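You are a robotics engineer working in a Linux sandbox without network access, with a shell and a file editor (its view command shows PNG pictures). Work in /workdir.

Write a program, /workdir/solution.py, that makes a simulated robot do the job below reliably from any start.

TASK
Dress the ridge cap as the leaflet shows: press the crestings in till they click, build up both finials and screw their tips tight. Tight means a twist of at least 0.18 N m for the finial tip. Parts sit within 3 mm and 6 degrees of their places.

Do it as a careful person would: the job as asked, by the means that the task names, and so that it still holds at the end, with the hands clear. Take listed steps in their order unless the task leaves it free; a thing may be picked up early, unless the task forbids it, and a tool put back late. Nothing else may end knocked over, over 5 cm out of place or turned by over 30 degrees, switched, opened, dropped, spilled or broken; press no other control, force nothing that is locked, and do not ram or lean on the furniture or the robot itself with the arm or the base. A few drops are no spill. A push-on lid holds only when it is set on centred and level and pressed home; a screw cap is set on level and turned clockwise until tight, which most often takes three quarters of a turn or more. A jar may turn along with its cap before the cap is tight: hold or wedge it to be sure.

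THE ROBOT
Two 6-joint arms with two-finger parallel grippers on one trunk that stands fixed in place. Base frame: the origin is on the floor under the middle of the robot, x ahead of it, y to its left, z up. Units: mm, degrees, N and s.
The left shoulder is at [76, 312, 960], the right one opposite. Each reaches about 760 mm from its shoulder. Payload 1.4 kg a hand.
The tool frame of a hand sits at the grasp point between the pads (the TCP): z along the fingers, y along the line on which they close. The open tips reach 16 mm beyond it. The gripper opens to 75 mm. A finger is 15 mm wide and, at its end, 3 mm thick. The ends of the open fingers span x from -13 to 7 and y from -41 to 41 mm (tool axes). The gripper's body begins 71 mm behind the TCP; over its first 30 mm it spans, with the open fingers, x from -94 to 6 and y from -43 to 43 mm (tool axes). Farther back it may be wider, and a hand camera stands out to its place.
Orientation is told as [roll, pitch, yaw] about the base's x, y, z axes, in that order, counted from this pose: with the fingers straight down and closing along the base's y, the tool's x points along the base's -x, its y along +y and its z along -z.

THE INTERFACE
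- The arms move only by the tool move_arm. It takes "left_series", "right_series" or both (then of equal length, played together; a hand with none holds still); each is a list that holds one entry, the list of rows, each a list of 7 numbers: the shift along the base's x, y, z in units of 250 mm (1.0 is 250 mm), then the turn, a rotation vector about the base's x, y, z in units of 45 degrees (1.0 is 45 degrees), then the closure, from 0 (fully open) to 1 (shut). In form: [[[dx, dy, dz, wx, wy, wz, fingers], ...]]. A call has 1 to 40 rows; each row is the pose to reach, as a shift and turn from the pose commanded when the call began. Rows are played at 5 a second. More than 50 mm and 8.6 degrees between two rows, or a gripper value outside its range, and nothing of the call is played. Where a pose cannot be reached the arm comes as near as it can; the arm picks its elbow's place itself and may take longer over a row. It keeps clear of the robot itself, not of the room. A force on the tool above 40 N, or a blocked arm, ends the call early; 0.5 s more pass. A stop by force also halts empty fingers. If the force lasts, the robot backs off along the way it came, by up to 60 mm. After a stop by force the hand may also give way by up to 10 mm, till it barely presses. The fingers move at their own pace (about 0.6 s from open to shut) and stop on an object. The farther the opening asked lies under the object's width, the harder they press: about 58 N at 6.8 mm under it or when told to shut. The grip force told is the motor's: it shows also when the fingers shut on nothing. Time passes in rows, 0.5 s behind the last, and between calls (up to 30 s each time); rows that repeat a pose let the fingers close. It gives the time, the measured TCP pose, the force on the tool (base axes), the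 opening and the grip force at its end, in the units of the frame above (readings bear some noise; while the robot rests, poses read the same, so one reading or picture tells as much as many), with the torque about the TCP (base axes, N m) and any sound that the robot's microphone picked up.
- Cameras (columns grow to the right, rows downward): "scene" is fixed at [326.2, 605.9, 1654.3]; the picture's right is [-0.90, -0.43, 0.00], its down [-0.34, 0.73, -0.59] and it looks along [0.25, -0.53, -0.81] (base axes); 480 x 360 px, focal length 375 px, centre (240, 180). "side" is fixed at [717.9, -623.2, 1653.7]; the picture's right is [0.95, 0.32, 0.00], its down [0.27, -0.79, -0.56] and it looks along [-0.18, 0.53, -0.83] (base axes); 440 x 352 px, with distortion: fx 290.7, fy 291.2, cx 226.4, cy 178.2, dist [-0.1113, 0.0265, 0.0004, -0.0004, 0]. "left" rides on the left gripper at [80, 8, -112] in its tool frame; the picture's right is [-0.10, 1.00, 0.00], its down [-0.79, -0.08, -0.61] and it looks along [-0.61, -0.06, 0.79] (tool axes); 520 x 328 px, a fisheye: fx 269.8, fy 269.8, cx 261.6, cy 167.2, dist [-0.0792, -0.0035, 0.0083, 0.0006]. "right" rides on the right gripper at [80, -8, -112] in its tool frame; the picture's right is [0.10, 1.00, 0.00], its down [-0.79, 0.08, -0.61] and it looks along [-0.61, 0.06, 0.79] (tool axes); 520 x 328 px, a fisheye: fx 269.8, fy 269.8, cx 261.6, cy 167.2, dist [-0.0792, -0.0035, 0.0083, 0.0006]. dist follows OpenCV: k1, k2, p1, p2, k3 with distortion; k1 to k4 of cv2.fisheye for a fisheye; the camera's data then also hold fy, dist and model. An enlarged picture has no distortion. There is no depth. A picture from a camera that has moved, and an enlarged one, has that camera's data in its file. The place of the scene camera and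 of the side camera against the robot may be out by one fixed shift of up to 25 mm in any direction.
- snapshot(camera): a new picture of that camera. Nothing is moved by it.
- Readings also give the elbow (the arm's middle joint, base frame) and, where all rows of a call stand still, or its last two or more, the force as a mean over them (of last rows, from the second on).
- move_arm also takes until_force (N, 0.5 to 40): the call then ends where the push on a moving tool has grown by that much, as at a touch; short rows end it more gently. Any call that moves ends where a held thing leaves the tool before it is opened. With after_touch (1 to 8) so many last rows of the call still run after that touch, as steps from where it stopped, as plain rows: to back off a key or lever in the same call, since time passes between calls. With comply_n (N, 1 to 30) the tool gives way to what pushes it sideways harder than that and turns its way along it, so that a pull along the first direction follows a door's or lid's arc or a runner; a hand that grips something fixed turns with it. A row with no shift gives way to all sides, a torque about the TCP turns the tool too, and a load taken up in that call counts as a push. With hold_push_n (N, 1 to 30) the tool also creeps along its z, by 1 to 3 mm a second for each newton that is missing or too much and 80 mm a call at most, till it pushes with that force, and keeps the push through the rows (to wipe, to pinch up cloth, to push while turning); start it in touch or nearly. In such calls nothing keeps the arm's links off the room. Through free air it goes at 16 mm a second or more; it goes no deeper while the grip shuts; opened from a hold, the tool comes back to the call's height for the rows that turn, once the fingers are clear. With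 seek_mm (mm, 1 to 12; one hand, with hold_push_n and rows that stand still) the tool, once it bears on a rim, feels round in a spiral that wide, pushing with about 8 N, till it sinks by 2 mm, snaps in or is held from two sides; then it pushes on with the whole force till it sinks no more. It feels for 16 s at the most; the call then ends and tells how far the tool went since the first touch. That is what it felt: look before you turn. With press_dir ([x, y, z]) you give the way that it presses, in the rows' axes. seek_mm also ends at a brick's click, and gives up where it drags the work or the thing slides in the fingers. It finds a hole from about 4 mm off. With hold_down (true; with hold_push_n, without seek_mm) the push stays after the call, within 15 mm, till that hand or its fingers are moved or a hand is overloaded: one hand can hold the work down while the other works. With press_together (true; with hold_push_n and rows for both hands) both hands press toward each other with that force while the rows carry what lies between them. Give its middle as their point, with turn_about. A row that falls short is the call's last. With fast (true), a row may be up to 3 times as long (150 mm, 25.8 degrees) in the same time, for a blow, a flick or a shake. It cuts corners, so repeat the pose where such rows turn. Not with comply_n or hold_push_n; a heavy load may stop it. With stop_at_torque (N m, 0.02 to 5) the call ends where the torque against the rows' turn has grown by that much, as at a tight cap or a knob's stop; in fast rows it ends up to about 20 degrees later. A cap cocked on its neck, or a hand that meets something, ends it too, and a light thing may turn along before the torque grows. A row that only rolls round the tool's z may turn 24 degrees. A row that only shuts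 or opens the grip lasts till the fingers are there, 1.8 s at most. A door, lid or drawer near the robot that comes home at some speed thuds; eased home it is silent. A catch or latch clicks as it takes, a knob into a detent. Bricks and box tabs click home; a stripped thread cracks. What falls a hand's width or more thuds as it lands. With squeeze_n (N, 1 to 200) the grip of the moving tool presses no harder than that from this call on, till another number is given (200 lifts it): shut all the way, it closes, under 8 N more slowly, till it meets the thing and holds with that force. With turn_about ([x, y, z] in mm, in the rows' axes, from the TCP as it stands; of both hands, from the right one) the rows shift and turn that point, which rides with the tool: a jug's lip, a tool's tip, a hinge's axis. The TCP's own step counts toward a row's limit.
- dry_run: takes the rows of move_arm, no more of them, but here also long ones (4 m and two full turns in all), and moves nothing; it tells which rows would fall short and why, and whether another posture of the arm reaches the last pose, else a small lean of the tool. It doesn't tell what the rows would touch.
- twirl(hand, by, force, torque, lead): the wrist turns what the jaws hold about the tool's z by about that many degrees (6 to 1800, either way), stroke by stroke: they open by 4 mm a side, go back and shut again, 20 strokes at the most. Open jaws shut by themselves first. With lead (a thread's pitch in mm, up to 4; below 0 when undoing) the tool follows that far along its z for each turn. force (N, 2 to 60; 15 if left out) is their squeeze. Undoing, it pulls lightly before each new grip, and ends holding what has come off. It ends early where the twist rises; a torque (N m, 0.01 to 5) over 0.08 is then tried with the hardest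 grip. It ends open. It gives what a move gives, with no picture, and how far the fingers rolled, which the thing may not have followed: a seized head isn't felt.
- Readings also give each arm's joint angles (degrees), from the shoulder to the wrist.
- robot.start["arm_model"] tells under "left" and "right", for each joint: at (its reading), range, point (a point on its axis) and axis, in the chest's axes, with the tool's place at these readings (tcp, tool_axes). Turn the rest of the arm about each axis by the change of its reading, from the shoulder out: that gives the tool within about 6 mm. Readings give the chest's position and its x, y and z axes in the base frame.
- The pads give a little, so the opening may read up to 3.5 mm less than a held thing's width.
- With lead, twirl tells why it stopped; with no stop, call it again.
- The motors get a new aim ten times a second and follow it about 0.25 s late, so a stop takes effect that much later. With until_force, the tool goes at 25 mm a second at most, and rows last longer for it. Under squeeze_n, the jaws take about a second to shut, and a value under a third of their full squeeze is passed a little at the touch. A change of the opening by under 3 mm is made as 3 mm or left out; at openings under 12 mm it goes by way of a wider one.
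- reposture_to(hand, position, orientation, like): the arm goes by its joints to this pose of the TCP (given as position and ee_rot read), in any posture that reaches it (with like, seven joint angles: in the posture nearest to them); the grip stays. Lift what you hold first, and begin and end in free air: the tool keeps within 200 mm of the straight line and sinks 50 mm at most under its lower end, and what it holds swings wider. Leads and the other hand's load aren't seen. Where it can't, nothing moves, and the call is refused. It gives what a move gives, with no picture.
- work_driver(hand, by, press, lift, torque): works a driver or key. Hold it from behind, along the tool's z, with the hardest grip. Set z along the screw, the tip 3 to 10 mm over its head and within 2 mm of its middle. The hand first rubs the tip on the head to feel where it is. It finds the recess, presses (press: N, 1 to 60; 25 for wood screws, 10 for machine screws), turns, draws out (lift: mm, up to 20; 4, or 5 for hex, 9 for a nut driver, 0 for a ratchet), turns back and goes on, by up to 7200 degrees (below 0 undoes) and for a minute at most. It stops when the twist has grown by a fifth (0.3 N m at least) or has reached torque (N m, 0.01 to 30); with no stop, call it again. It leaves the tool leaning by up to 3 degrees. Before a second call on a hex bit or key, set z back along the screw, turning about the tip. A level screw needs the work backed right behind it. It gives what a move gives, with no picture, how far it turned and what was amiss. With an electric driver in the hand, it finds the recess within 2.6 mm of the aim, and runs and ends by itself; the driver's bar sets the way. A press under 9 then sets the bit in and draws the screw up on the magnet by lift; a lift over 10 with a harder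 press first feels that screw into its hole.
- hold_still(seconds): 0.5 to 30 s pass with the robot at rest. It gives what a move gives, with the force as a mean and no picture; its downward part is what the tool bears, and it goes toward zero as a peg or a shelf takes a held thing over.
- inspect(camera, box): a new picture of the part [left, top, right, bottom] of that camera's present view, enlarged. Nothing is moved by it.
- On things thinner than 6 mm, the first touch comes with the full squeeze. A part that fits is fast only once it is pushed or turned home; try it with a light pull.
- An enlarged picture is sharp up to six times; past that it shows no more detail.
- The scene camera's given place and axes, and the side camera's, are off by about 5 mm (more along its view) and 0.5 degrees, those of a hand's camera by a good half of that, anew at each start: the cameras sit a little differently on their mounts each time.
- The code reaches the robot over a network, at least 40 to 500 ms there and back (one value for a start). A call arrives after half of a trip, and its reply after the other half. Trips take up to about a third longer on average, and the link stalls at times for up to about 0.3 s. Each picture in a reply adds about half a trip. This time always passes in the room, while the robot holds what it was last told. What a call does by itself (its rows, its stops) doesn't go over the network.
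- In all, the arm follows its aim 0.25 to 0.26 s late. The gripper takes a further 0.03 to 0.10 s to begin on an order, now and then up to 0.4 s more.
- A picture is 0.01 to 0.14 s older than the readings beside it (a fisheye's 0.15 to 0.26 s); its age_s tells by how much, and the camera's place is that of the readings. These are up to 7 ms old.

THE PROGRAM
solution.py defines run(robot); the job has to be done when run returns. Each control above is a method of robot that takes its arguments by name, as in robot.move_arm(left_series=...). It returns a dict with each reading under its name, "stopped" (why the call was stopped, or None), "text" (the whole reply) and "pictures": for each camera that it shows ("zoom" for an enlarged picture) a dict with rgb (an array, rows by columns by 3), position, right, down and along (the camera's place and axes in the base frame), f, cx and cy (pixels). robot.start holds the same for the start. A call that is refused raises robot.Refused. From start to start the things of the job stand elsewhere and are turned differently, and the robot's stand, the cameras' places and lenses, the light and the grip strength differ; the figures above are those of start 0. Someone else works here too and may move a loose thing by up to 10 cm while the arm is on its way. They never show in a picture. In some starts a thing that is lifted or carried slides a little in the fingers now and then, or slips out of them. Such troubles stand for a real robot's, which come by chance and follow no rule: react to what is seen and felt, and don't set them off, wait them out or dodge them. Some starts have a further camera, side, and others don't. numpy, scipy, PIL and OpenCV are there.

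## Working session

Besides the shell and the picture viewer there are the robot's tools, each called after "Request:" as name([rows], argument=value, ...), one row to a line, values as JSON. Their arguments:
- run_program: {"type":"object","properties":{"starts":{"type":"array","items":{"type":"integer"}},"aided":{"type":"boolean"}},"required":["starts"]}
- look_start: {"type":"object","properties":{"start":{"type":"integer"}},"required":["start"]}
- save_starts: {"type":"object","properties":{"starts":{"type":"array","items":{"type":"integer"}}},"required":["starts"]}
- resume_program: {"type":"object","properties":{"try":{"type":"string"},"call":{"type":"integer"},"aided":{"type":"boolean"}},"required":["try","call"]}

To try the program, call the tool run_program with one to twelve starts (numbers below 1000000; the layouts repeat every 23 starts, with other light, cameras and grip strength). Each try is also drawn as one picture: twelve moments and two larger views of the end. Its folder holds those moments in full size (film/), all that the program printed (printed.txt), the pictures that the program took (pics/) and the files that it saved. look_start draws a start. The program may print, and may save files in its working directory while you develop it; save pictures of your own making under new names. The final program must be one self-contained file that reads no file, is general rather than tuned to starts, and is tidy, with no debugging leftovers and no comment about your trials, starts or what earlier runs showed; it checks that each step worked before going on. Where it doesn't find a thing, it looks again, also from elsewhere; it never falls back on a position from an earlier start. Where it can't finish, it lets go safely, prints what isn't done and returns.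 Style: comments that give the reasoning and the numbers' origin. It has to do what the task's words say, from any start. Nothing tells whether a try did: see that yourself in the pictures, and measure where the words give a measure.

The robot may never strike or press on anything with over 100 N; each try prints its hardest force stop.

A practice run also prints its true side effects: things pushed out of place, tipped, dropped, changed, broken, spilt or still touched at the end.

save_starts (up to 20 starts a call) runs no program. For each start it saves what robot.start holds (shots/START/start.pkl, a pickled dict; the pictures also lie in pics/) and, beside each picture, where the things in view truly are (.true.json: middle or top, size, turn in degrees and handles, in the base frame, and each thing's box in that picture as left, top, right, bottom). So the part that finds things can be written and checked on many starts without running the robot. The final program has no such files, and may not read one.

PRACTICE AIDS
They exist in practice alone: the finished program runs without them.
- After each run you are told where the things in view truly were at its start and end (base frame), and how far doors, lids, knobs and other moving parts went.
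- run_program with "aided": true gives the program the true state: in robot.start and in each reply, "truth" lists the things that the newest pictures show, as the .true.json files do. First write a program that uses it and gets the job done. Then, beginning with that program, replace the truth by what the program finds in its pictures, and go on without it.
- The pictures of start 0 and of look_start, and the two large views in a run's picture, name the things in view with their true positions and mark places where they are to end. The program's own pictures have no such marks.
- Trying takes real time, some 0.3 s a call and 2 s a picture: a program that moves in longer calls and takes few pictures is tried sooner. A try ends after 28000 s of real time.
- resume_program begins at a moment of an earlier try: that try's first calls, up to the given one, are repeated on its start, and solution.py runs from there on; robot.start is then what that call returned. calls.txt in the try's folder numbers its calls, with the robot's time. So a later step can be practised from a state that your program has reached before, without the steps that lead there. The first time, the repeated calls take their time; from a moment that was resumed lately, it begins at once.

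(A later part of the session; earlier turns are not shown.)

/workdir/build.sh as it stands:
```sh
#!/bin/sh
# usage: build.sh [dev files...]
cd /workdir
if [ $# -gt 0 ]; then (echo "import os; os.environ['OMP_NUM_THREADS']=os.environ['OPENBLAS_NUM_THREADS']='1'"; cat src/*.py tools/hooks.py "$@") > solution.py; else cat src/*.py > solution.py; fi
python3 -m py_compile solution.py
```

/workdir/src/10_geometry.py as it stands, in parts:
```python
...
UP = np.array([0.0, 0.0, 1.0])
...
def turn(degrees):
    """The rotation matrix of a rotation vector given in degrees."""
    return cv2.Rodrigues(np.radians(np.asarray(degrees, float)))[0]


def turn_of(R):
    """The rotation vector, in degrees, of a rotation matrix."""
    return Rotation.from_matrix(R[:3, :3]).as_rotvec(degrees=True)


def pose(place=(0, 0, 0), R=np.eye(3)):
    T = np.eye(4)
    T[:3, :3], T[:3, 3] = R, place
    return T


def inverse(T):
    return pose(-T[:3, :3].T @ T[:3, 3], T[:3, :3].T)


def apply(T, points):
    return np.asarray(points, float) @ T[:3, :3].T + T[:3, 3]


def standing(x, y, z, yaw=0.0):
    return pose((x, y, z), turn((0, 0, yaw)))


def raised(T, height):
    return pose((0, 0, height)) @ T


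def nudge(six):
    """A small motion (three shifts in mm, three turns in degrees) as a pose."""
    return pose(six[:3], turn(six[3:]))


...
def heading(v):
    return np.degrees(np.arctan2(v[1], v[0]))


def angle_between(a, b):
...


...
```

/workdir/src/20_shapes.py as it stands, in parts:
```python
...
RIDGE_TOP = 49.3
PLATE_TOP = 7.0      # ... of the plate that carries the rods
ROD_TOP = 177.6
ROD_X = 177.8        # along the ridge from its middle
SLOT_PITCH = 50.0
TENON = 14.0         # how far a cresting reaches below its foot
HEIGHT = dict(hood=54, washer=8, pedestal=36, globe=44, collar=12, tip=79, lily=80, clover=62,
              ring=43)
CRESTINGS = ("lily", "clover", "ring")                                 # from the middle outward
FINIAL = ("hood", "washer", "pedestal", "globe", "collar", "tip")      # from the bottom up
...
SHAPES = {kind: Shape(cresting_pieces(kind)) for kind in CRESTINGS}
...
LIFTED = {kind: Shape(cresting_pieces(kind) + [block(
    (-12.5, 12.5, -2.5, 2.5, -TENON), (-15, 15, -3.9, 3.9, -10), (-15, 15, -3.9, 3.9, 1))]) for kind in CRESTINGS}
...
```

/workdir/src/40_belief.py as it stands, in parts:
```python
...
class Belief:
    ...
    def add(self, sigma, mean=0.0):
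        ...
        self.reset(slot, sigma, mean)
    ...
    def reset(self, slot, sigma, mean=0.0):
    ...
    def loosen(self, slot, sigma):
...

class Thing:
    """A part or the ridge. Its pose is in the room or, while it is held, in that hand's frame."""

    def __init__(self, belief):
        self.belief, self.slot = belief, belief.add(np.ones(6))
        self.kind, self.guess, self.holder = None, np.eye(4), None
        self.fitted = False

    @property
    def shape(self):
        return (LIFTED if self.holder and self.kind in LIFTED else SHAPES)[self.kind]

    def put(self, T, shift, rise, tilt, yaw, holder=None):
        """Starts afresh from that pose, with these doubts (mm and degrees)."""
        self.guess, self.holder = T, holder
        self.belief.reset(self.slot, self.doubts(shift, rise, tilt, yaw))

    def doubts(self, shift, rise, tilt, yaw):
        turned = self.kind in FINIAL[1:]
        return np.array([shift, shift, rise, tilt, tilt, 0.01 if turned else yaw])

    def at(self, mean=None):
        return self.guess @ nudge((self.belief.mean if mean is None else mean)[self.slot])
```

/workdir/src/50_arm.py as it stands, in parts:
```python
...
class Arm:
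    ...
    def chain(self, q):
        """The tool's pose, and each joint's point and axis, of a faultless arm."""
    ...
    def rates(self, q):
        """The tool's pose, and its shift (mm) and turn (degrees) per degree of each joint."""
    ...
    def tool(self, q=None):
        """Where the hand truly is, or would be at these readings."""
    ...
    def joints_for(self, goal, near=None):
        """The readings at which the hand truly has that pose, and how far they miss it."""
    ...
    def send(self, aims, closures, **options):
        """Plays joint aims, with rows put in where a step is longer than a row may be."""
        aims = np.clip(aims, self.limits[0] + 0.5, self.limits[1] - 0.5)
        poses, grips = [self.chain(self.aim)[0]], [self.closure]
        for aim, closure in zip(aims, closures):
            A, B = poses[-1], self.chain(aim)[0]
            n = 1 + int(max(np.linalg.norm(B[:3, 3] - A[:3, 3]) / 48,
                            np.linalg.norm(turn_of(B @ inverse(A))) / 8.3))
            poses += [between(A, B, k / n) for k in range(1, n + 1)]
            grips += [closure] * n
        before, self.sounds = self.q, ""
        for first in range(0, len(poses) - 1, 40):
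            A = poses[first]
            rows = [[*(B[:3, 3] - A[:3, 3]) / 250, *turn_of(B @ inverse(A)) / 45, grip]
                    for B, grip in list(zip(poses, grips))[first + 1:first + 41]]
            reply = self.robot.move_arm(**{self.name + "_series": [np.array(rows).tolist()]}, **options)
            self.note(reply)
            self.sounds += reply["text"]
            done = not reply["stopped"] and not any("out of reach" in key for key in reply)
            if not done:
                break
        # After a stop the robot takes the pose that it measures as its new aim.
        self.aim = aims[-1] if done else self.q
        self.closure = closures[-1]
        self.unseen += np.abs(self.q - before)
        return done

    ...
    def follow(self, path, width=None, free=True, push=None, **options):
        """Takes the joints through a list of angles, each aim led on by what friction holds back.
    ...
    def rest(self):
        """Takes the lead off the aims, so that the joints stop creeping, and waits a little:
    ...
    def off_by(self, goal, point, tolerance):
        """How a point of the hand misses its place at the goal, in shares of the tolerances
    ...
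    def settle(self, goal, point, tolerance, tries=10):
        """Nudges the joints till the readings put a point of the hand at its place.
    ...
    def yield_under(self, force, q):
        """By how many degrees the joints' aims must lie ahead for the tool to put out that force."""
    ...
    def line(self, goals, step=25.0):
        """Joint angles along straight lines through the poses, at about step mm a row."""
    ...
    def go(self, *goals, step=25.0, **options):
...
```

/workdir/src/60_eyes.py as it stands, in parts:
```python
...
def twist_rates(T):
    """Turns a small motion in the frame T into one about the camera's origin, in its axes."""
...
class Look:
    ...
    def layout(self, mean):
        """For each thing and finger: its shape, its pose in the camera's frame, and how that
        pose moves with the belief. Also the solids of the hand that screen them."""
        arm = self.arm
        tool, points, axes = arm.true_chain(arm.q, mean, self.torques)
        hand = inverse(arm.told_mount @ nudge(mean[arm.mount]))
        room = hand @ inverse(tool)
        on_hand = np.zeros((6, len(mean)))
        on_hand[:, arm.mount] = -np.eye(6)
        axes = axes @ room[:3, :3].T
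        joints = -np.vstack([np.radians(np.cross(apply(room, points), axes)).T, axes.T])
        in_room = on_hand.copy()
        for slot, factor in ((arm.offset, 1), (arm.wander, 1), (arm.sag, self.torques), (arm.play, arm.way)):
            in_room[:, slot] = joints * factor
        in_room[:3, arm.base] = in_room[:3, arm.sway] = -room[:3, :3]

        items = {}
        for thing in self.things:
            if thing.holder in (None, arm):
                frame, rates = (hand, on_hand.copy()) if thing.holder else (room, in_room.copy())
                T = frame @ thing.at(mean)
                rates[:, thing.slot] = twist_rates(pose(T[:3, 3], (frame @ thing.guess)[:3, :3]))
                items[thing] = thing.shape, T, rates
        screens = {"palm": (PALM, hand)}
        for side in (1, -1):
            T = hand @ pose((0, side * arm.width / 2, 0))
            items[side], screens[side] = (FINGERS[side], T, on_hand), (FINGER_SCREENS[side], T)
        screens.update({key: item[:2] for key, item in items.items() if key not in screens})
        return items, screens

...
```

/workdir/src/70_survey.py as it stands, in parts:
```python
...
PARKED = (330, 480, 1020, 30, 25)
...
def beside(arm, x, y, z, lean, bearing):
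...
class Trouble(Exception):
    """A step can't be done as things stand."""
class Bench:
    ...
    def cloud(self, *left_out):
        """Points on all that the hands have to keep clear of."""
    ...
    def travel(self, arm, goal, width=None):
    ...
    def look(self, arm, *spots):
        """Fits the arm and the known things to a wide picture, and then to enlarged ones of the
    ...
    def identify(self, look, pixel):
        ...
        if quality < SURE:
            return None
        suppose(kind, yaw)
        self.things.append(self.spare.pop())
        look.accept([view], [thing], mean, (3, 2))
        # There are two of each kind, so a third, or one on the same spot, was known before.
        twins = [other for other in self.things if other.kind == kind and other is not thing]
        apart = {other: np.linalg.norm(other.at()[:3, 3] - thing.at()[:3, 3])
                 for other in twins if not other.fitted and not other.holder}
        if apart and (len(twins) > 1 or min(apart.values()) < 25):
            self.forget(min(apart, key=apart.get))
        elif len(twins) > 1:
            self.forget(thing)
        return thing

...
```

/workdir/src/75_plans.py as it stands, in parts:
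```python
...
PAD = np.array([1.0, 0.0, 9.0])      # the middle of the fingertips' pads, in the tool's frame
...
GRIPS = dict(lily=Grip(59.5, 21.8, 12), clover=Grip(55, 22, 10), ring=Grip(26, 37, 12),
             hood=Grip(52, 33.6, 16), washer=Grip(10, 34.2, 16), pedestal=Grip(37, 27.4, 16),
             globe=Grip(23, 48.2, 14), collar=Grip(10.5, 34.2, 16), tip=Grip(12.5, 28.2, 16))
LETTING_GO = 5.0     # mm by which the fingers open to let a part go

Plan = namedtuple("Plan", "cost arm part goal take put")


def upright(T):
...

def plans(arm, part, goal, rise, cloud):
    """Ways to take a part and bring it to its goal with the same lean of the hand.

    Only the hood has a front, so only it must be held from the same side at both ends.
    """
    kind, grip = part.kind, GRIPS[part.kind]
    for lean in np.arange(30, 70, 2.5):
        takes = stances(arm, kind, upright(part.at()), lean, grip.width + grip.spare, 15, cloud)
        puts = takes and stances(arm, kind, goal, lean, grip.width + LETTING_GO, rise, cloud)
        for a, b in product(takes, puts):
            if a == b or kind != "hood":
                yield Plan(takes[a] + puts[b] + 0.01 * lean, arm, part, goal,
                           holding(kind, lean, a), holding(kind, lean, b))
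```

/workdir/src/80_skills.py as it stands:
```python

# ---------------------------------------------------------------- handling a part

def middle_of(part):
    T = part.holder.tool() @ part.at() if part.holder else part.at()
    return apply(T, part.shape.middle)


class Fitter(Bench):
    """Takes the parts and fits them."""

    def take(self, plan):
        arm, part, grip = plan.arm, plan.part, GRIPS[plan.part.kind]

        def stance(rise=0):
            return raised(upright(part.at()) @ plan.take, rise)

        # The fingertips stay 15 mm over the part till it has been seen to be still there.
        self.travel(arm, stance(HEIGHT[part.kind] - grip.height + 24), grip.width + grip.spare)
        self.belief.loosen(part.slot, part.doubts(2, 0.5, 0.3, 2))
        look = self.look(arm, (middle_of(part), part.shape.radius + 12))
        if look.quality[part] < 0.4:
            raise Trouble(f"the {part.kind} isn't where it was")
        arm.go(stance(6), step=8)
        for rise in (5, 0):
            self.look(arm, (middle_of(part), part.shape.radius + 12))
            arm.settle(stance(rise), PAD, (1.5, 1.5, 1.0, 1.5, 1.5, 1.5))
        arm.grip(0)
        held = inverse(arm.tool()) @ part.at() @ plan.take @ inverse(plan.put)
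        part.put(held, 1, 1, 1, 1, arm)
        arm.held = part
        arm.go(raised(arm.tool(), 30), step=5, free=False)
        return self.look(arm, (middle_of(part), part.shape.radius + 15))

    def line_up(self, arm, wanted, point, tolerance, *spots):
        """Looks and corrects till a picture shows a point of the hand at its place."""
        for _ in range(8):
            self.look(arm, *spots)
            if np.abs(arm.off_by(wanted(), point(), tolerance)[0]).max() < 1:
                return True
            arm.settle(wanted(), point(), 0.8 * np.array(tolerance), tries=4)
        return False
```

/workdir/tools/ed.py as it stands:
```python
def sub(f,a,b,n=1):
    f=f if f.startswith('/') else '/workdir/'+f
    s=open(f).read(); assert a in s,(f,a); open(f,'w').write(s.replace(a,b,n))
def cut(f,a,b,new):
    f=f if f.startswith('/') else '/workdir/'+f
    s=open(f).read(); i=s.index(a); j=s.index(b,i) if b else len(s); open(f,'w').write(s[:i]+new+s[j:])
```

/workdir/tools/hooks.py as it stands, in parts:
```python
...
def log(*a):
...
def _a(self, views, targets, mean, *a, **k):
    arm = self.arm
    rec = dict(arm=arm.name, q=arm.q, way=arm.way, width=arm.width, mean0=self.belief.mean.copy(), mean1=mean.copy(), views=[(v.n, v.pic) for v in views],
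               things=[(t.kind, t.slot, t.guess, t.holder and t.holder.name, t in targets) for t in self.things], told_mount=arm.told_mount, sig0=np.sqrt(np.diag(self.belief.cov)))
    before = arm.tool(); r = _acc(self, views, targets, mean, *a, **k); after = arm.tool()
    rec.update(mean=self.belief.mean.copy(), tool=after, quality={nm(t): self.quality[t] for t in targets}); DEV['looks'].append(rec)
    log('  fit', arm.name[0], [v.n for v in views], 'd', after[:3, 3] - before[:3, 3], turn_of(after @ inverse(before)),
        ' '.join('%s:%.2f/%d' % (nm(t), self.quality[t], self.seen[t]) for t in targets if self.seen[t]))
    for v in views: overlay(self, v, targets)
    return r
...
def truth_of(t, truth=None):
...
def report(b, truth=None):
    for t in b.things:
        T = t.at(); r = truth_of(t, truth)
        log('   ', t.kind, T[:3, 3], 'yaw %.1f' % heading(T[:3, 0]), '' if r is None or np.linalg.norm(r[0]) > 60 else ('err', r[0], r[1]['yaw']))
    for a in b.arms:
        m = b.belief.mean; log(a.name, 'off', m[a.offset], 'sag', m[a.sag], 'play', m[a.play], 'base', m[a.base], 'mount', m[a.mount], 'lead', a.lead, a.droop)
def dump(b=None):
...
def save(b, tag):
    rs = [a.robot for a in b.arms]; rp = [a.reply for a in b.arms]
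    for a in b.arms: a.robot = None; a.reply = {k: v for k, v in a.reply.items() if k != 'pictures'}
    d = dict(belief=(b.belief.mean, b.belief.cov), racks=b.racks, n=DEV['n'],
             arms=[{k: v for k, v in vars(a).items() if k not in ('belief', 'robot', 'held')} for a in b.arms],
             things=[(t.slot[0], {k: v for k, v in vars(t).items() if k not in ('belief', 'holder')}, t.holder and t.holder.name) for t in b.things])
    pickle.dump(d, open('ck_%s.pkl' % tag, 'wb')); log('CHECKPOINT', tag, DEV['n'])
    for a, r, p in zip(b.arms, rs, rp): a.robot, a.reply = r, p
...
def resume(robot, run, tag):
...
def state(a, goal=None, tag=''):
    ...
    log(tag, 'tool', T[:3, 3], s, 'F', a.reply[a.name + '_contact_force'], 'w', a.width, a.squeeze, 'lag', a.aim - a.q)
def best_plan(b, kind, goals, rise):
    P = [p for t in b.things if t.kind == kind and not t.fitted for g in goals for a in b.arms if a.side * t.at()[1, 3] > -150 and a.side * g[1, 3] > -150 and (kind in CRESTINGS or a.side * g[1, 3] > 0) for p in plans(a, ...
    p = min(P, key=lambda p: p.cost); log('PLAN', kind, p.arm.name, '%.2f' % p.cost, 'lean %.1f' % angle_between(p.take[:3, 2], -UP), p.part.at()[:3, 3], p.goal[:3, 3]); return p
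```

Request:
resume_program(try="023_start0", call=135, aided=true)

```text
start 0: the program ran to its end; ended at 171 s after 14 calls; force stops 0; side effects: ridge cap tipped; ridge lily1 is still touched; picture: runs/024_start0/film.png
truly, at the start (base frame, mm): end hood middle [773.0, 346.0, 767.0], turned 68.0 degrees; weather washer middle [454.0, 254.0, 744.0], turned 76.0 degrees; finial pedestal middle [571.0, 234.0, 758.0], turned 84.0 degrees; finial globe middle [560.0, 321.0, 762.0], turned 56.0 degrees; finial collar middle [453.0, 318.0, 746.0], turned 77.0 degrees; end hood middle [676.0, -370.0, 767.0], turned -94.0 degrees; weather washer middle [650.0, -468.0, 744.0], turned -98.0 degrees; finial pedestal middle [459.0, -441.0, 758.0], turned -117.0 degrees; finial globe middle [574.0, -339.0, 762.0], turned -76.0 degrees; finial collar middle [494.0, -323.0, 746.0], turned -77.0 degrees; lily cresting middle [527.0, 68.0, 793.0], turned -97.0 degrees; clover cresting middle [518.0, -4.0, 783.0], turned -97.0 degrees; ring cresting middle [536.0, 139.0, 774.0], turned -97.0 degrees; finial tip middle [538.0, 441.0, 779.0], turned -117.0 degrees; lily cresting middle [514.0, -238.0, 793.0], turned -99.0 degrees; clover cresting middle [537.0, -96.0, 783.0], turned -99.0 degrees
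truly, at the end (base frame, mm): end hood middle [773.0, 346.0, 767.0], turned 68.0 degrees; weather washer middle [454.0, 254.0, 744.0], turned 76.0 degrees; finial pedestal middle [571.0, 234.0, 758.0], turned 84.0 degrees; finial globe middle [560.0, 321.0, 762.0], turned 56.0 degrees; finial collar middle [453.0, 318.0, 746.0], turned 77.0 degrees; end hood middle [676.0, -370.0, 767.0], turned -94.0 degrees; weather washer middle [650.0, -468.0, 744.0], turned -98.0 degrees; finial pedestal middle [459.0, -441.0, 758.0], turned -117.0 degrees; finial globe middle [574.0, -339.0, 762.0], turned -76.0 degrees; finial collar middle [494.0, -323.0, 746.0], turned -77.0 degrees; lily cresting middle [527.0, 68.0, 793.0], turned -97.0 degrees; clover cresting middle [518.0, -4.0, 783.0], turned -97.0 degrees; ring cresting middle [536.0, 139.0, 774.0], turned -97.0 degrees; finial tip middle [538.0, 441.0, 779.0], turned -117.0 degrees; lily cresting middle [735.0, -71.0, 840.0], turned -90.0 degrees; clover cresting middle [537.0, -97.0, 783.0], turned -100.0 degrees
```

```bash
cd /workdir && cat runs/024_start0/log.txt | grep -v EXTRA| cut -c1-260; cat runs/024_start0/printed.txt
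```

```text
[136 38s] a (0.8, 14) err 80 mm 8.7 deg F [-6.6, -3.0, 11.3] lag [ 0.02  5.38  2.14  0.67 -3.62  0.98] 
[137 39s] a (0.5, 16) err 115 mm 15.4 deg F [-4.7, -1.5, 15.9] lag [ 0.02  6.58  3.02  5.59 -3.46  0.71] 
[138 41s] a (0.3, 16) err 136 mm 19.8 deg F [-5.5, -0.2, 6.0] lag [ 0.03  7.08  3.77  8.79 -3.37  0.52] stopped in row 2 (right hand): the arm was blocked; the commanded pose is now the measured one
[140 44s] b (0, 8) err 79 mm 12.3 deg F [-4.1, -0.9, 8.9] lag [ 0.06  3.59  2.18  6.47 -1.06 -0.01] 
[141 45s] b (0, 11) err 113 mm 17.5 deg F [-4.6, -0.9, 4.6] lag [-0.01  5.08  3.44  8.89 -1.9   0.01] stopped in row 2 (right hand): the arm was blocked; the commanded pose is now the measured one
[143 50s] c (0.6, 30) err 205 mm 26.4 deg F [-6.0, -1.6, 2.8] lag [ 0.03 12.79  5.22  7.77 -7.62  1.75] stopped in row 14 (right hand): the arm was blocked; the commanded pose is now the measured one
[145 54s] d (0.6, 28) err 191 mm 24.0 deg F [-3.0, 0.0, 3.8] lag [ 0.   11.36  6.23  5.73 -6.97  1.45] stopped in row 8 (right hand): the arm was blocked; the commanded pose is now the measured one
[146 61s] [-18.0, -4.6, 19.1] None [668.9, -72.4, 859.6]
[146 67s] [-3.0, -0.9, 2.4] stopped in row 20 (right hand): the arm was blocked; the commanded pose is now the measured one [734.1, -66.6, 869.5]
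```

```bash
cd /workdir && PYTHONPATH=tools python3 - <<'E'
from ed import *
sub('src/50_arm.py','''        poses, grips = [self.chain(self.aim)[0]], [self.closure]
''','''        poses, grips = [self.chain(self.aim)[0]], [self.closure]
        stride = 3 if options.get("fast") else 1
''')
sub('src/50_arm.py','''np.linalg.norm(turn_of(B @ inverse(A))) / 8.3))''','''np.linalg.norm(turn_of(B @ inverse(A))) / 8.3) / stride)''')
sub('src/50_arm.py','''self.sounds += reply["text"]''','''self.sounds += reply.get("heard", "")''')
E
cat > tools/x6.py <<'E'
def run(robot):
  try:
    b = resume(robot, '020_start0', 'pressed'); arm = b.arms[1]; part = arm.held
    q = arm.q.copy()
    for f in (11, 13, 15, 17, 20, 24, 28, 32, 36):
        aims = [q + arm.yield_under(-g * UP, q) for g in (3, 6, 6, f, f, 6, 0)]
        arm.send(aims, [1] * len(aims), fast=True)
        log(f, arm.sounds, arm.reply['stopped'] or '', arm.tool()[:3, 3], truth_of(part)[1]['centre'], truth_of(part)[1]['tilt'], arm.reply.get('stops so far'))
    b.look(arm, (middle_of(part), 55)); log(truth_of(part)); state(arm, b.ridge.at())
  finally: dump()
E
./build.sh tools/x6.py
```

```text
(no output)
```

Request:
resume_program(try="020_start0", call=106, aided=true)

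```text
start 0: the program ran to its end; ended at 131 s after 11 calls; force stops 0; side effects: ridge lily1 is still touched; picture: runs/025_start0/film.png
truly, at the start (base frame, mm): end hood middle [773.0, 346.0, 767.0], turned 68.0 degrees; weather washer middle [454.0, 254.0, 744.0], turned 76.0 degrees; finial pedestal middle [571.0, 234.0, 758.0], turned 84.0 degrees; finial globe middle [560.0, 321.0, 762.0], turned 56.0 degrees; finial collar middle [453.0, 318.0, 746.0], turned 77.0 degrees; end hood middle [676.0, -370.0, 767.0], turned -94.0 degrees; weather washer middle [650.0, -468.0, 744.0], turned -98.0 degrees; finial pedestal middle [459.0, -441.0, 758.0], turned -117.0 degrees; finial globe middle [574.0, -339.0, 762.0], turned -76.0 degrees; finial collar middle [494.0, -323.0, 746.0], turned -77.0 degrees; lily cresting middle [527.0, 68.0, 793.0], turned -97.0 degrees; clover cresting middle [518.0, -4.0, 783.0], turned -97.0 degrees; ring cresting middle [536.0, 139.0, 774.0], turned -97.0 degrees; finial tip middle [538.0, 441.0, 779.0], turned -117.0 degrees; lily cresting middle [514.0, -238.0, 793.0], turned -99.0 degrees; clover cresting middle [537.0, -96.0, 783.0], turned -99.0 degrees
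truly, at the end (base frame, mm): end hood middle [773.0, 346.0, 767.0], turned 68.0 degrees; weather washer middle [454.0, 254.0, 744.0], turned 76.0 degrees; finial pedestal middle [571.0, 234.0, 758.0], turned 84.0 degrees; finial globe middle [560.0, 321.0, 762.0], turned 56.0 degrees; finial collar middle [453.0, 318.0, 746.0], turned 77.0 degrees; end hood middle [676.0, -370.0, 767.0], turned -94.0 degrees; weather washer middle [650.0, -468.0, 744.0], turned -98.0 degrees; finial pedestal middle [459.0, -441.0, 758.0], turned -117.0 degrees; finial globe middle [574.0, -339.0, 762.0], turned -76.0 degrees; finial collar middle [494.0, -323.0, 746.0], turned -77.0 degrees; lily cresting middle [527.0, 68.0, 793.0], turned -97.0 degrees; clover cresting middle [518.0, -4.0, 783.0], turned -97.0 degrees; ring cresting middle [536.0, 139.0, 774.0], turned -97.0 degrees; finial tip middle [538.0, 441.0, 779.0], turned -117.0 degrees; lily cresting middle [670.0, -75.0, 825.0], turned -90.0 degrees; clover cresting middle [537.0, -97.0, 783.0], turned -100.0 degrees
```

```bash
cd /workdir && cat runs/025_start0/log.txt | grep -v EXTRA| cut -c1-260; cat runs/025_start0/printed.txt
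```

```text
[107 3s] 11   [657.93 -71.   858.89] [670.0, -75.0, 826.0] 0 1
[108 6s] 13   [657.94 -71.29 858.97] [670.0, -75.0, 826.0] 0 1
[109 8s] 15   [658.05 -71.39 858.87] [670.0, -75.0, 826.0] 0 1
[110 11s] 17   [657.85 -69.9  858.76] [671.0, -75.0, 827.0] 0 1
[111 14s] 20   [656.96 -70.69 858.86] [670.0, -75.0, 827.0] 0 1
[112 17s] 24 snap  [657.33 -70.7  857.89] [670.0, -75.0, 825.0] 0 1
[113 20s] 28  stopped in row 8 (right hand): the arm was blocked; the commanded pose is now the measured one [655.87 -71.47 855.65] [670.0, -75.0, 825.0] 0 2
[114 22s] 32  stopped in row 7 (right hand): the arm was blocked; the commanded pose is now the measured one [654.22 -71.33 853.83] [669.0, -75.0, 825.0] 0 3
[115 25s] 36  stopped in row 7 (right hand): the arm was blocked; the commanded pose is now the measured one [652.66 -70.92 853.68] [669.0, -76.0, 826.0] 0 4
[116 26s]   fit r [116] d [ 0.74 -0.15  1.3 ] [ 0.06 -0.22 -0.1 ] ridge:0.89/205 hood:0.90/28 hood:1.00/15
[116 26s]   fit r [116] d [ 0. -0. -0.] [-0.  0.  0.] lily:0.58/223
[117 27s]   fit r [117] d [-0.02 -0.03 -0.02] [-0.01 -0.01  0.01] ridge:0.72/175 lily:0.69/212
[117 27s] (array([-6.63,  5.06, -1.05]), {'name': 'lily cresting', 'centre': [670.0, -75.0, 825.0], 'size': [48.0, 14.0, 94.0], 'yaw': -90.0, 'tilt': 0, 'foot_top_z': [778.0, 873.0]})
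[117 27s]  tool [657.05 -70.22 857.34] part [-25.11  -0.03  50.83] [-0.11 -0.25 -0.09] F [1.1, 1.3, 1.2] w 20.9 57.9 lag [ 0.03 -0.64  1.51 -0.49 -0.21 -0.07]
```

```bash
cd /workdir && PYTHONPATH=tools python3 - <<'E'
from ed import *
cut('src/40_belief.py','class Thing:',None,'''class Thing:
    """A part or the ridge. Its pose is kept in the room's frame, or in that of the hand that holds
    it, or in that of the ridge once it is fitted to it."""

    def __init__(self, belief):
        self.belief, self.slot = belief, belief.add(np.ones(6))
        self.kind, self.guess, self.holder, self.fitted_to = None, np.eye(4), None, None

    @property
    def shape(self):
        return (LIFTED if self.holder and self.kind in LIFTED else SHAPES)[self.kind]

    @property
    def loose(self):
        return not self.holder and not self.fitted_to and self.kind != "ridge"

    def put(self, T, shift, rise, tilt, yaw, holder=None, fitted_to=None):
        """Starts afresh from that pose, with these doubts (mm and degrees)."""
        self.guess, self.holder, self.fitted_to = T, holder, fitted_to
        self.belief.reset(self.slot, self.doubts(shift, rise, tilt, yaw))

    def doubts(self, shift, rise, tilt, yaw):
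        turned = self.kind in FINIAL[1:]
        return np.array([shift, shift, rise, tilt, tilt, 0.01 if turned else yaw])

    def at(self, mean=None):
        """The pose in the room or, while it is held, in the hand."""
        T = self.guess @ nudge((self.belief.mean if mean is None else mean)[self.slot])
        return self.fitted_to.at(mean) @ T if self.fitted_to else T

    def in_room(self):
        return self.holder.tool() @ self.at() if self.holder else self.at()

    def spot(self, margin=12):
        """Its middle in the room, and how far round that a picture of it should reach."""
        return apply(self.in_room(), self.shape.middle), self.shape.radius + margin
''')
sub('src/60_eyes.py','''                rates[:, thing.slot] = twist_rates(pose(T[:3, 3], (frame @ thing.guess)[:3, :3]))
''','''                for mover in filter(None, (thing, thing.fitted_to)):
                    M = frame @ mover.at(mean)
                    rates[:, mover.slot] = twist_rates(M @ pose(R=turn(-mean[mover.slot[3:]])))
''')
sub('src/70_survey.py','''        for thing in self.things:
            self.belief.loosen(thing.slot, thing.doubts(0.25, 0.05, 0.03, 0.1))''','''        for thing in self.things:
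            if not thing.fitted_to:
                self.belief.loosen(thing.slot, thing.doubts(0.25, 0.05, 0.03, 0.1))''')
sub('src/70_survey.py','''for other in twins if not other.fitted and not other.holder}''','''for other in twins if other.loose}''')
sub('src/75_plans.py','''Plan = namedtuple("Plan", "cost arm part goal take put")
''','''Plan = namedtuple("Plan", "cost arm part take put")


def place_of(kind, end):
    """Where the leaflet puts a part on the ridge, toward one end (1 or -1)."""
    if kind in CRESTINGS:
        return standing(end * (CRESTINGS.index(kind) + 0.5) * SLOT_PITCH, 0, RIDGE_TOP)
    below = FINIAL[:FINIAL.index(kind)]
    return standing(end * ROD_X, 0, PLATE_TOP + sum(HEIGHT[other] for other in below), 90 - 90 * end)


def entry_of(kind):
    """How high a part is over its place when its lower end comes to the slot or the rod."""
    return TENON if kind in CRESTINGS else ROD_TOP - place_of(kind, 1)[2, 3]
''')
sub('src/75_plans.py','arm, part, goal,\n                           holding','arm, part,\n                           holding')
open('src/80_skills.py','w').write('''
# ---------------------------------------------------------------- handling a part

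class Fitter(Bench):
    """Takes the parts and fits them."""

    def choose(self, kind, end):
        """The best way to fill a place, by the arm and with the part on its side if that works."""
        goal = self.ridge.at() @ place_of(kind, end)
        side = np.sign(goal[1, 3] - self.ridge.at()[1, 3])
        parts = [thing for thing in self.things if thing.kind == kind and thing.loose]
        if not parts:
            raise Trouble(f"no {kind} is to be seen")
        part = max(parts, key=lambda part: side * part.at()[1, 3])
        found = []
        for arm in sorted(self.arms, key=lambda arm: -side * arm.side):
            found += plans(arm, part, goal, entry_of(kind) + 6, self.cloud(part))
            if found and min(plan.cost for plan in found) < 1.5:
                break
        if not found:
            raise Trouble(f"the {kind} can't be reached")
        return min(found, key=lambda plan: plan.cost)

    def take(self, plan):
        arm, part, grip = plan.arm, plan.part, GRIPS[plan.part.kind]

        def stance(rise=0):
            return raised(upright(part.at()) @ plan.take, rise)

        # The fingertips stay 15 mm over the part till it has been seen to be still there.
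        self.travel(arm, stance(HEIGHT[part.kind] - grip.height + 24), grip.width + grip.spare)
        self.belief.loosen(part.slot, part.doubts(2, 0.5, 0.3, 2))
        if self.look(arm, part.spot()).quality[part] < 0.4:
            raise Trouble(f"the {part.kind} isn't where it was")
        arm.go(stance(6), step=8)
        for rise in (5, 0):
            self.look(arm, part.spot())
            arm.settle(stance(rise), PAD, (1.5, 1.5, 1.0, 1.5, 1.5, 1.5))
        arm.grip(0)
        # A round or two-faced part counts as turned the way in which it will be set down.
        part.put(inverse(arm.tool()) @ part.at() @ plan.take @ inverse(plan.put), 1, 1, 1, 1, holder=arm)
        arm.held = part
        arm.go(raised(arm.tool(), 30), step=5, free=False)
        self.check_grip(arm)
        self.look(arm, part.spot(15))

    def check_grip(self, arm):
        if abs(arm.width - GRIPS[arm.held.kind].width) > 5:
            raise Trouble(f"the {arm.held.kind} isn't in the hand")

    def over(self, arm, place, height):
        """The hand's pose with its part at that height over a place on the ridge."""
        return raised(self.ridge.at() @ place, height) @ inverse(arm.held.at())

    def height(self, arm, place):
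        return (arm.held.in_room() - self.ridge.at() @ place)[2, 3]

    def line_up(self, arm, place, height, tolerance, half=35):
        """Looks and corrects till a picture shows the part's lower end over its place."""
        part = arm.held
        lower_end = (0, 0, part.shape.corners[:, 2].min())
        for _ in range(8):
            self.look(arm, (apply(part.in_room(), lower_end), half))
            self.check_grip(arm)
            goal, point = self.over(arm, place, height), apply(part.at(), lower_end)
            if np.abs(arm.off_by(goal, point, tolerance)[0]).max() < 1:
                return
            arm.settle(goal, point, 0.8 * np.array(tolerance), tries=4)

    def enter(self, arm, place):
        """Brings the tenon into its slot, or the bore onto its rod."""
        part, entry = arm.held, entry_of(arm.held.kind)
        self.travel(arm, self.over(arm, place, entry + 18))
        self.check_grip(arm)
        self.look(arm, part.spot(20))
        for _ in range(5):
            arm.go(self.over(arm, place, entry + 6), step=5)
            self.line_up(arm, place, entry + 5, (1, 1, 2.5, 1.5, 1.5, 1.5))
            # The soft arm turns these few mm into 2 or 3 N if the part lands on the rim.
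            for depth in (9, 13):
                arm.go(self.over(arm, place, entry - depth), step=3, free=False)
                if self.height(arm, place) < entry - 5:
                    return
        raise Trouble(f"the {part.kind} won't go in")

    def press(self, arm, place):
        """Presses a cresting straight down, harder each time, till it clicks.

        The aims that make a straight push lie 10 mm ahead of the hand for each newton, so it takes
        long rows to build it up. A push along a plain line would go sideways and tip the ridge.
        """
        arm.follow(arm.line([self.over(arm, place, 2)], 3), free=False, push=-3 * UP)
        seated = arm.q
        for force in (22, 28, 34, 39, 39):
            aims = [seated + arm.yield_under(-f * UP, seated) for f in (6, 6, force, force, 0, 0)]
            arm.send(aims, [1] * len(aims), fast=True)
            if "snap" in arm.sounds or "click" in arm.sounds:
                return
        raise Trouble(f"the {arm.held.kind} doesn't click")

    def lower(self, arm, place):
        """Slides a part down its rod till it rests."""
        if arm.held.kind == "hood":
            # Its flat end passes the ridge's end with 1 mm to spare, so it has to be square to it.
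            above = RIDGE_TOP - PLATE_TOP + 8
            arm.go(self.over(arm, place, above), step=8, free=False)
            self.line_up(arm, place, above, (2, 2, 5, 1, 1, 0.7), 70)
        arm.go(self.over(arm, place, 0), step=8, free=False)
        if self.height(arm, place) > 2:
            arm.follow([arm.joints_for(self.over(arm, place, 0))[0]], free=False, push=-1.5 * UP)

    def let_go(self, arm, place):
        part, grip = arm.held, GRIPS[arm.held.kind]
        arm.rest()
        arm.grip(grip.width + (LETTING_GO if part.kind in CRESTINGS else grip.spare))
        arm.held = None
        part.put(place, 0.4, 0.5, 0.3, 0.5, fitted_to=self.ridge)
        T = arm.tool()
        arm.go(pose(-35 * T[:3, 2]) @ T, pose(-60 * T[:3, 2] + 10 * UP) @ T, step=8)

    def fit(self, kind, end):
        plan, place = self.choose(kind, end), place_of(kind, end)
        arm, part = plan.arm, plan.part
        self.take(plan)
        self.enter(arm, place)
        if kind in CRESTINGS:
            self.press(arm, place)
        else:
            self.lower(arm, place)
        self.let_go(arm, place)
        self.look(arm, part.spot(20))
        self.travel(arm, beside(arm, *PARKED))
''')
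# hooks
sub('tools/hooks.py',"if k not in ('belief', 'holder')}, t.holder and t.holder.name)","if k not in ('belief', 'holder', 'fitted_to')}, t.holder and t.holder.name or (t.fitted_to and 'ridge'))")
sub('tools/hooks.py',"        for a in b.arms:\n            if a.name == h","        if h == 'ridge': t.fitted_to = b.ridge\n        for a in b.arms:\n            if a.name == h")
sub('tools/hooks.py',"things=[(t.kind, t.slot, t.guess,","things=[(t.kind, t.slot, t.guess if not t.fitted_to else t.fitted_to.at() @ t.guess,")
cut('tools/hooks.py','def best_plan',None,'''def trace(cls, name, after=None, before=None):
    f = getattr(cls, name)
    def g(self, *a, **k):
        if before: before(self, *a, **k)
        r = f(self, *a, **k)
        if after: after(self, r, *a, **k)
        return r
    setattr(cls, name, g)
def tru(t):
    r = truth_of(t)
    return '' if r is None or np.linalg.norm(r[0]) > 40 else 'TRUE %s yaw %s tilt %s z %s err %s' % (r[1]['centre'], r[1]['yaw'], r[1].get('tilt'), r[1].get('foot_top_z'), r[0])
def pstate(b, arm, place, tag):
    E = inverse(b.ridge.at() @ place) @ arm.held.in_room()
    log(tag, arm.held.kind, 'off', E[:3, 3], turn_of(E), 'F', arm.reply[arm.name + '_contact_force'], 'w', arm.width, 'J3 %.0f' % arm.q[2], tru(arm.held))
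trace(Fitter, 'choose', lambda b, p, kind, end: log('PLAN', kind, end, p.arm.name, '%.2f' % p.cost, 'lean %.1f' % angle_between(p.take[:3, 2], -UP), p.part.at()[:3, 3], 'bearings %.0f %.0f' % (heading((p.part.at() @ p.take)[:3, 2]), heading((b.ridge.at() @ place_of(kind, end) @ p.put)[:3, 2]))))
trace(Fitter, 'take', lambda b, r, p: log('TAKEN w', p.arm.width, 'in-hand off', (p.put @ p.part.at())[:3, 3], turn_of(p.put @ p.part.at()), tru(p.part)))
trace(Fitter, 'line_up', lambda b, r, arm, place, *a, **k: pstate(b, arm, place, 'LINED'))
for _n in ('enter', 'press', 'lower'): trace(Fitter, _n, lambda b, r, arm, place, _n=_n: pstate(b, arm, place, _n.upper()))
def _fitted(b, r, kind, end):
    t = [t for t in b.things if t.kind == kind and t.fitted_to and np.sign(t.guess[0, 3]) == end][0]
    log('FITTED', kind, end, b.belief.mean[t.slot], tru(t)); save(b, '%s%d' % (kind, end))
trace(Fitter, 'fit', _fitted)
''')
E
cat > tools/x7.py <<'E'
def run(robot):
  try:
    b = resume(robot, '018_start0', 'survey')
    for kind in CRESTINGS + FINIAL[:-1]:
        for end in (1, -1): b.fit(kind, end)
  except Trouble as e: log('TROUBLE', e)
  finally: dump()
E
./build.sh tools/x7.py
```

```text
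(no output)
```

Request:
resume_program(try="018_start0", call=60, aided=true)

```text
start 0: the program ran to its end; ended at 274 s after 186 calls; force stops 0; side effects: none; picture: runs/026_start0/film.png
truly, at the start (base frame, mm): end hood middle [773.0, 346.0, 767.0], turned 68.0 degrees; weather washer middle [454.0, 254.0, 744.0], turned 76.0 degrees; finial pedestal middle [571.0, 234.0, 758.0], turned 84.0 degrees; finial globe middle [560.0, 321.0, 762.0], turned 56.0 degrees; finial collar middle [453.0, 318.0, 746.0], turned 77.0 degrees; end hood middle [676.0, -370.0, 767.0], turned -94.0 degrees; weather washer middle [650.0, -468.0, 744.0], turned -98.0 degrees; finial pedestal middle [459.0, -441.0, 758.0], turned -117.0 degrees; finial globe middle [574.0, -339.0, 762.0], turned -76.0 degrees; finial collar middle [494.0, -323.0, 746.0], turned -77.0 degrees; lily cresting middle [527.0, 68.0, 793.0], turned -97.0 degrees; clover cresting middle [518.0, -4.0, 783.0], turned -97.0 degrees; ring cresting middle [536.0, 139.0, 774.0], turned -97.0 degrees; finial tip middle [538.0, 441.0, 779.0], turned -117.0 degrees; lily cresting middle [514.0, -238.0, 793.0], turned -99.0 degrees; clover cresting middle [537.0, -96.0, 783.0], turned -99.0 degrees
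truly, at the end (base frame, mm): end hood middle [773.0, 346.0, 767.0], turned 68.0 degrees; weather washer middle [454.0, 254.0, 744.0], turned 76.0 degrees; finial pedestal middle [571.0, 234.0, 758.0], turned 84.0 degrees; finial globe middle [560.0, 321.0, 762.0], turned 56.0 degrees; finial collar middle [453.0, 318.0, 746.0], turned 77.0 degrees; end hood middle [676.0, -370.0, 767.0], turned -94.0 degrees; weather washer middle [650.0, -468.0, 744.0], turned -98.0 degrees; finial pedestal middle [459.0, -441.0, 758.0], turned -117.0 degrees; finial globe middle [574.0, -339.0, 762.0], turned -76.0 degrees; finial collar middle [494.0, -323.0, 746.0], turned -77.0 degrees; lily cresting middle [670.0, -26.0, 825.0], turned -90.0 degrees; clover cresting middle [512.0, -10.0, 783.0], turned -98.0 degrees; ring cresting middle [532.0, 133.0, 774.0], turned -98.0 degrees; finial tip middle [538.0, 441.0, 779.0], turned -117.0 degrees; lily cresting middle [670.0, -76.0, 825.0], turned -90.0 degrees; clover cresting middle [537.0, -96.0, 783.0], turned -99.0 degrees
```

```bash
cd /workdir && cat runs/026_start0/log.txt | grep -v "  fit\|settle\|CHECKP"| cut -c1-230; cat runs/026_start0/printed.txt
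```

```text
[60 31s] PLAN lily 1 right 0.93 lean 57.5 [518.6   71.64 759.72] bearings -7 1
[83 56s] TAKEN w 20.9 in-hand off [ 0.31 -2.73  0.61] [-1.08 -0.27 -0.17] TRUE [522.0, 61.0, 807.0] yaw -98.0 tilt 2 z [759.0, 855.0] err [-8.34  4.49 -0.82]
[119 94s] LINED lily off [ 0.03 -1.   17.82] [ 0.46 -0.35  0.35] F [1.3, -0.4, -0.2] w 20.9 J3 54 TRUE [671.0, -25.0, 842.0] yaw -90.0 tilt 0 z [794.0, 889.0] err [-7.55  4.72 -1.81]
[159 139s] LINED lily off [ 0.4   0.08 17.95] [ 1.12 -0.26 -0.1 ] F [0.3, 0.5, -1.4] w 20.9 J3 54 TRUE [670.0, -25.0, 842.0] yaw -90.0 tilt 0 z [795.0, 889.0] err [-7.57  4.65 -1.69]
[160 142s] ENTER lily off [0.55 1.83 3.03] [0.32 0.08 0.23] F [-0.5, 0.1, 0.5] w 20.9 J3 58 TRUE [669.0, -25.0, 828.0] yaw -90.0 tilt 2 z [780.0, 875.0] err [-8.74  5.   -2.6 ]
[162 145s] EXTRA {'heard': 'snap'}
[162 145s] PRESS lily off [0.25 0.86 2.  ] [-1.05 -0.66  0.23] F [2.6, 0.6, -3.1] w 20.9 J3 62 TRUE [669.0, -26.0, 826.0] yaw -90.0 tilt 1 z [778.0, 873.0] err [-8.55  5.27 -1.65]
[169 157s] FITTED lily 1 [ 0.01 -0.08  0.32  0.03 -0.01 -0.02] TRUE [670.0, -25.0, 825.0] yaw -90.0 tilt 0 z [778.0, 873.0] err [-7.69  4.48 -2.3 ]
[169 157s] PLAN lily -1 right 0.62 lean 52.5 [ 508.7  -233.84  759.69] bearings -9 1
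[186 177s] TAKEN w 20.9 in-hand off [ 0.24 -0.17  0.17] [-0.1  -0.23 -0.07] TRUE [516.0, -238.0, 829.0] yaw -99.0 tilt 1 z [781.0, 877.0] err [-5.85  4.53 -0.56]
[198 194s] LINED lily off [ 0.43 -0.73 19.32] [-0.38  0.04 -0.06] F [0.4, 0.7, 0.0] w 20.9 J3 60 TRUE [670.0, -75.0, 843.0] yaw -90.0 tilt 1 z [796.0, 891.0] err [-6.97  5.58 -1.18]
[208 208s] LINED lily off [ 0.29  0.44 16.76] [ 0.04 -0.03 -0.09] F [1.1, 0.9, 0.3] w 20.9 J3 60 TRUE [669.0, -75.0, 841.0] yaw -90.0 tilt 0 z [794.0, 888.0] err [-7.03  5.49 -1.76]
[232 237s] LINED lily off [ 0.29 -0.13 20.42] [ 0.36 -0.07 -0.12] F [1.7, 0.8, 0.1] w 20.9 J3 60 TRUE [669.0, -75.0, 845.0] yaw -90.0 tilt 0 z [797.0, 892.0] err [-6.24  5.32 -2.1 ]
[233 239s] ENTER lily off [ 1.04 -0.42  8.72] [-0.11  0.08  0.07] F [-2.1, -0.4, 4.1] w 20.9 J3 62 TRUE [670.0, -75.0, 834.0] yaw -90.0 tilt 0 z [787.0, 881.0] err [-7.2   6.15 -2.8 ]
[235 244s] EXTRA {'heard': 'snap'}
[235 244s] PRESS lily off [1.25 0.14 1.59] [-0.42 -0.07  0.04] F [-0.1, -0.3, -3.0] w 20.9 J3 63 TRUE [669.0, -76.0, 825.0] yaw -90.0 tilt 0 z [778.0, 873.0] err [-6.92  7.27 -0.93]
[242 254s] FITTED lily -1 [-0.01 -0.09  0.44  0.06  0.01 -0.03] TRUE [670.0, -76.0, 825.0] yaw -90.0 tilt 0 z [778.0, 873.0] err [-7.33  5.97 -2.06]
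[242 255s] PLAN clover 1 left 0.74 lean 57.5 [509.64   0.51 759.41] bearings -7 1
[246 261s] TROUBLE the clover isn't where it was
```

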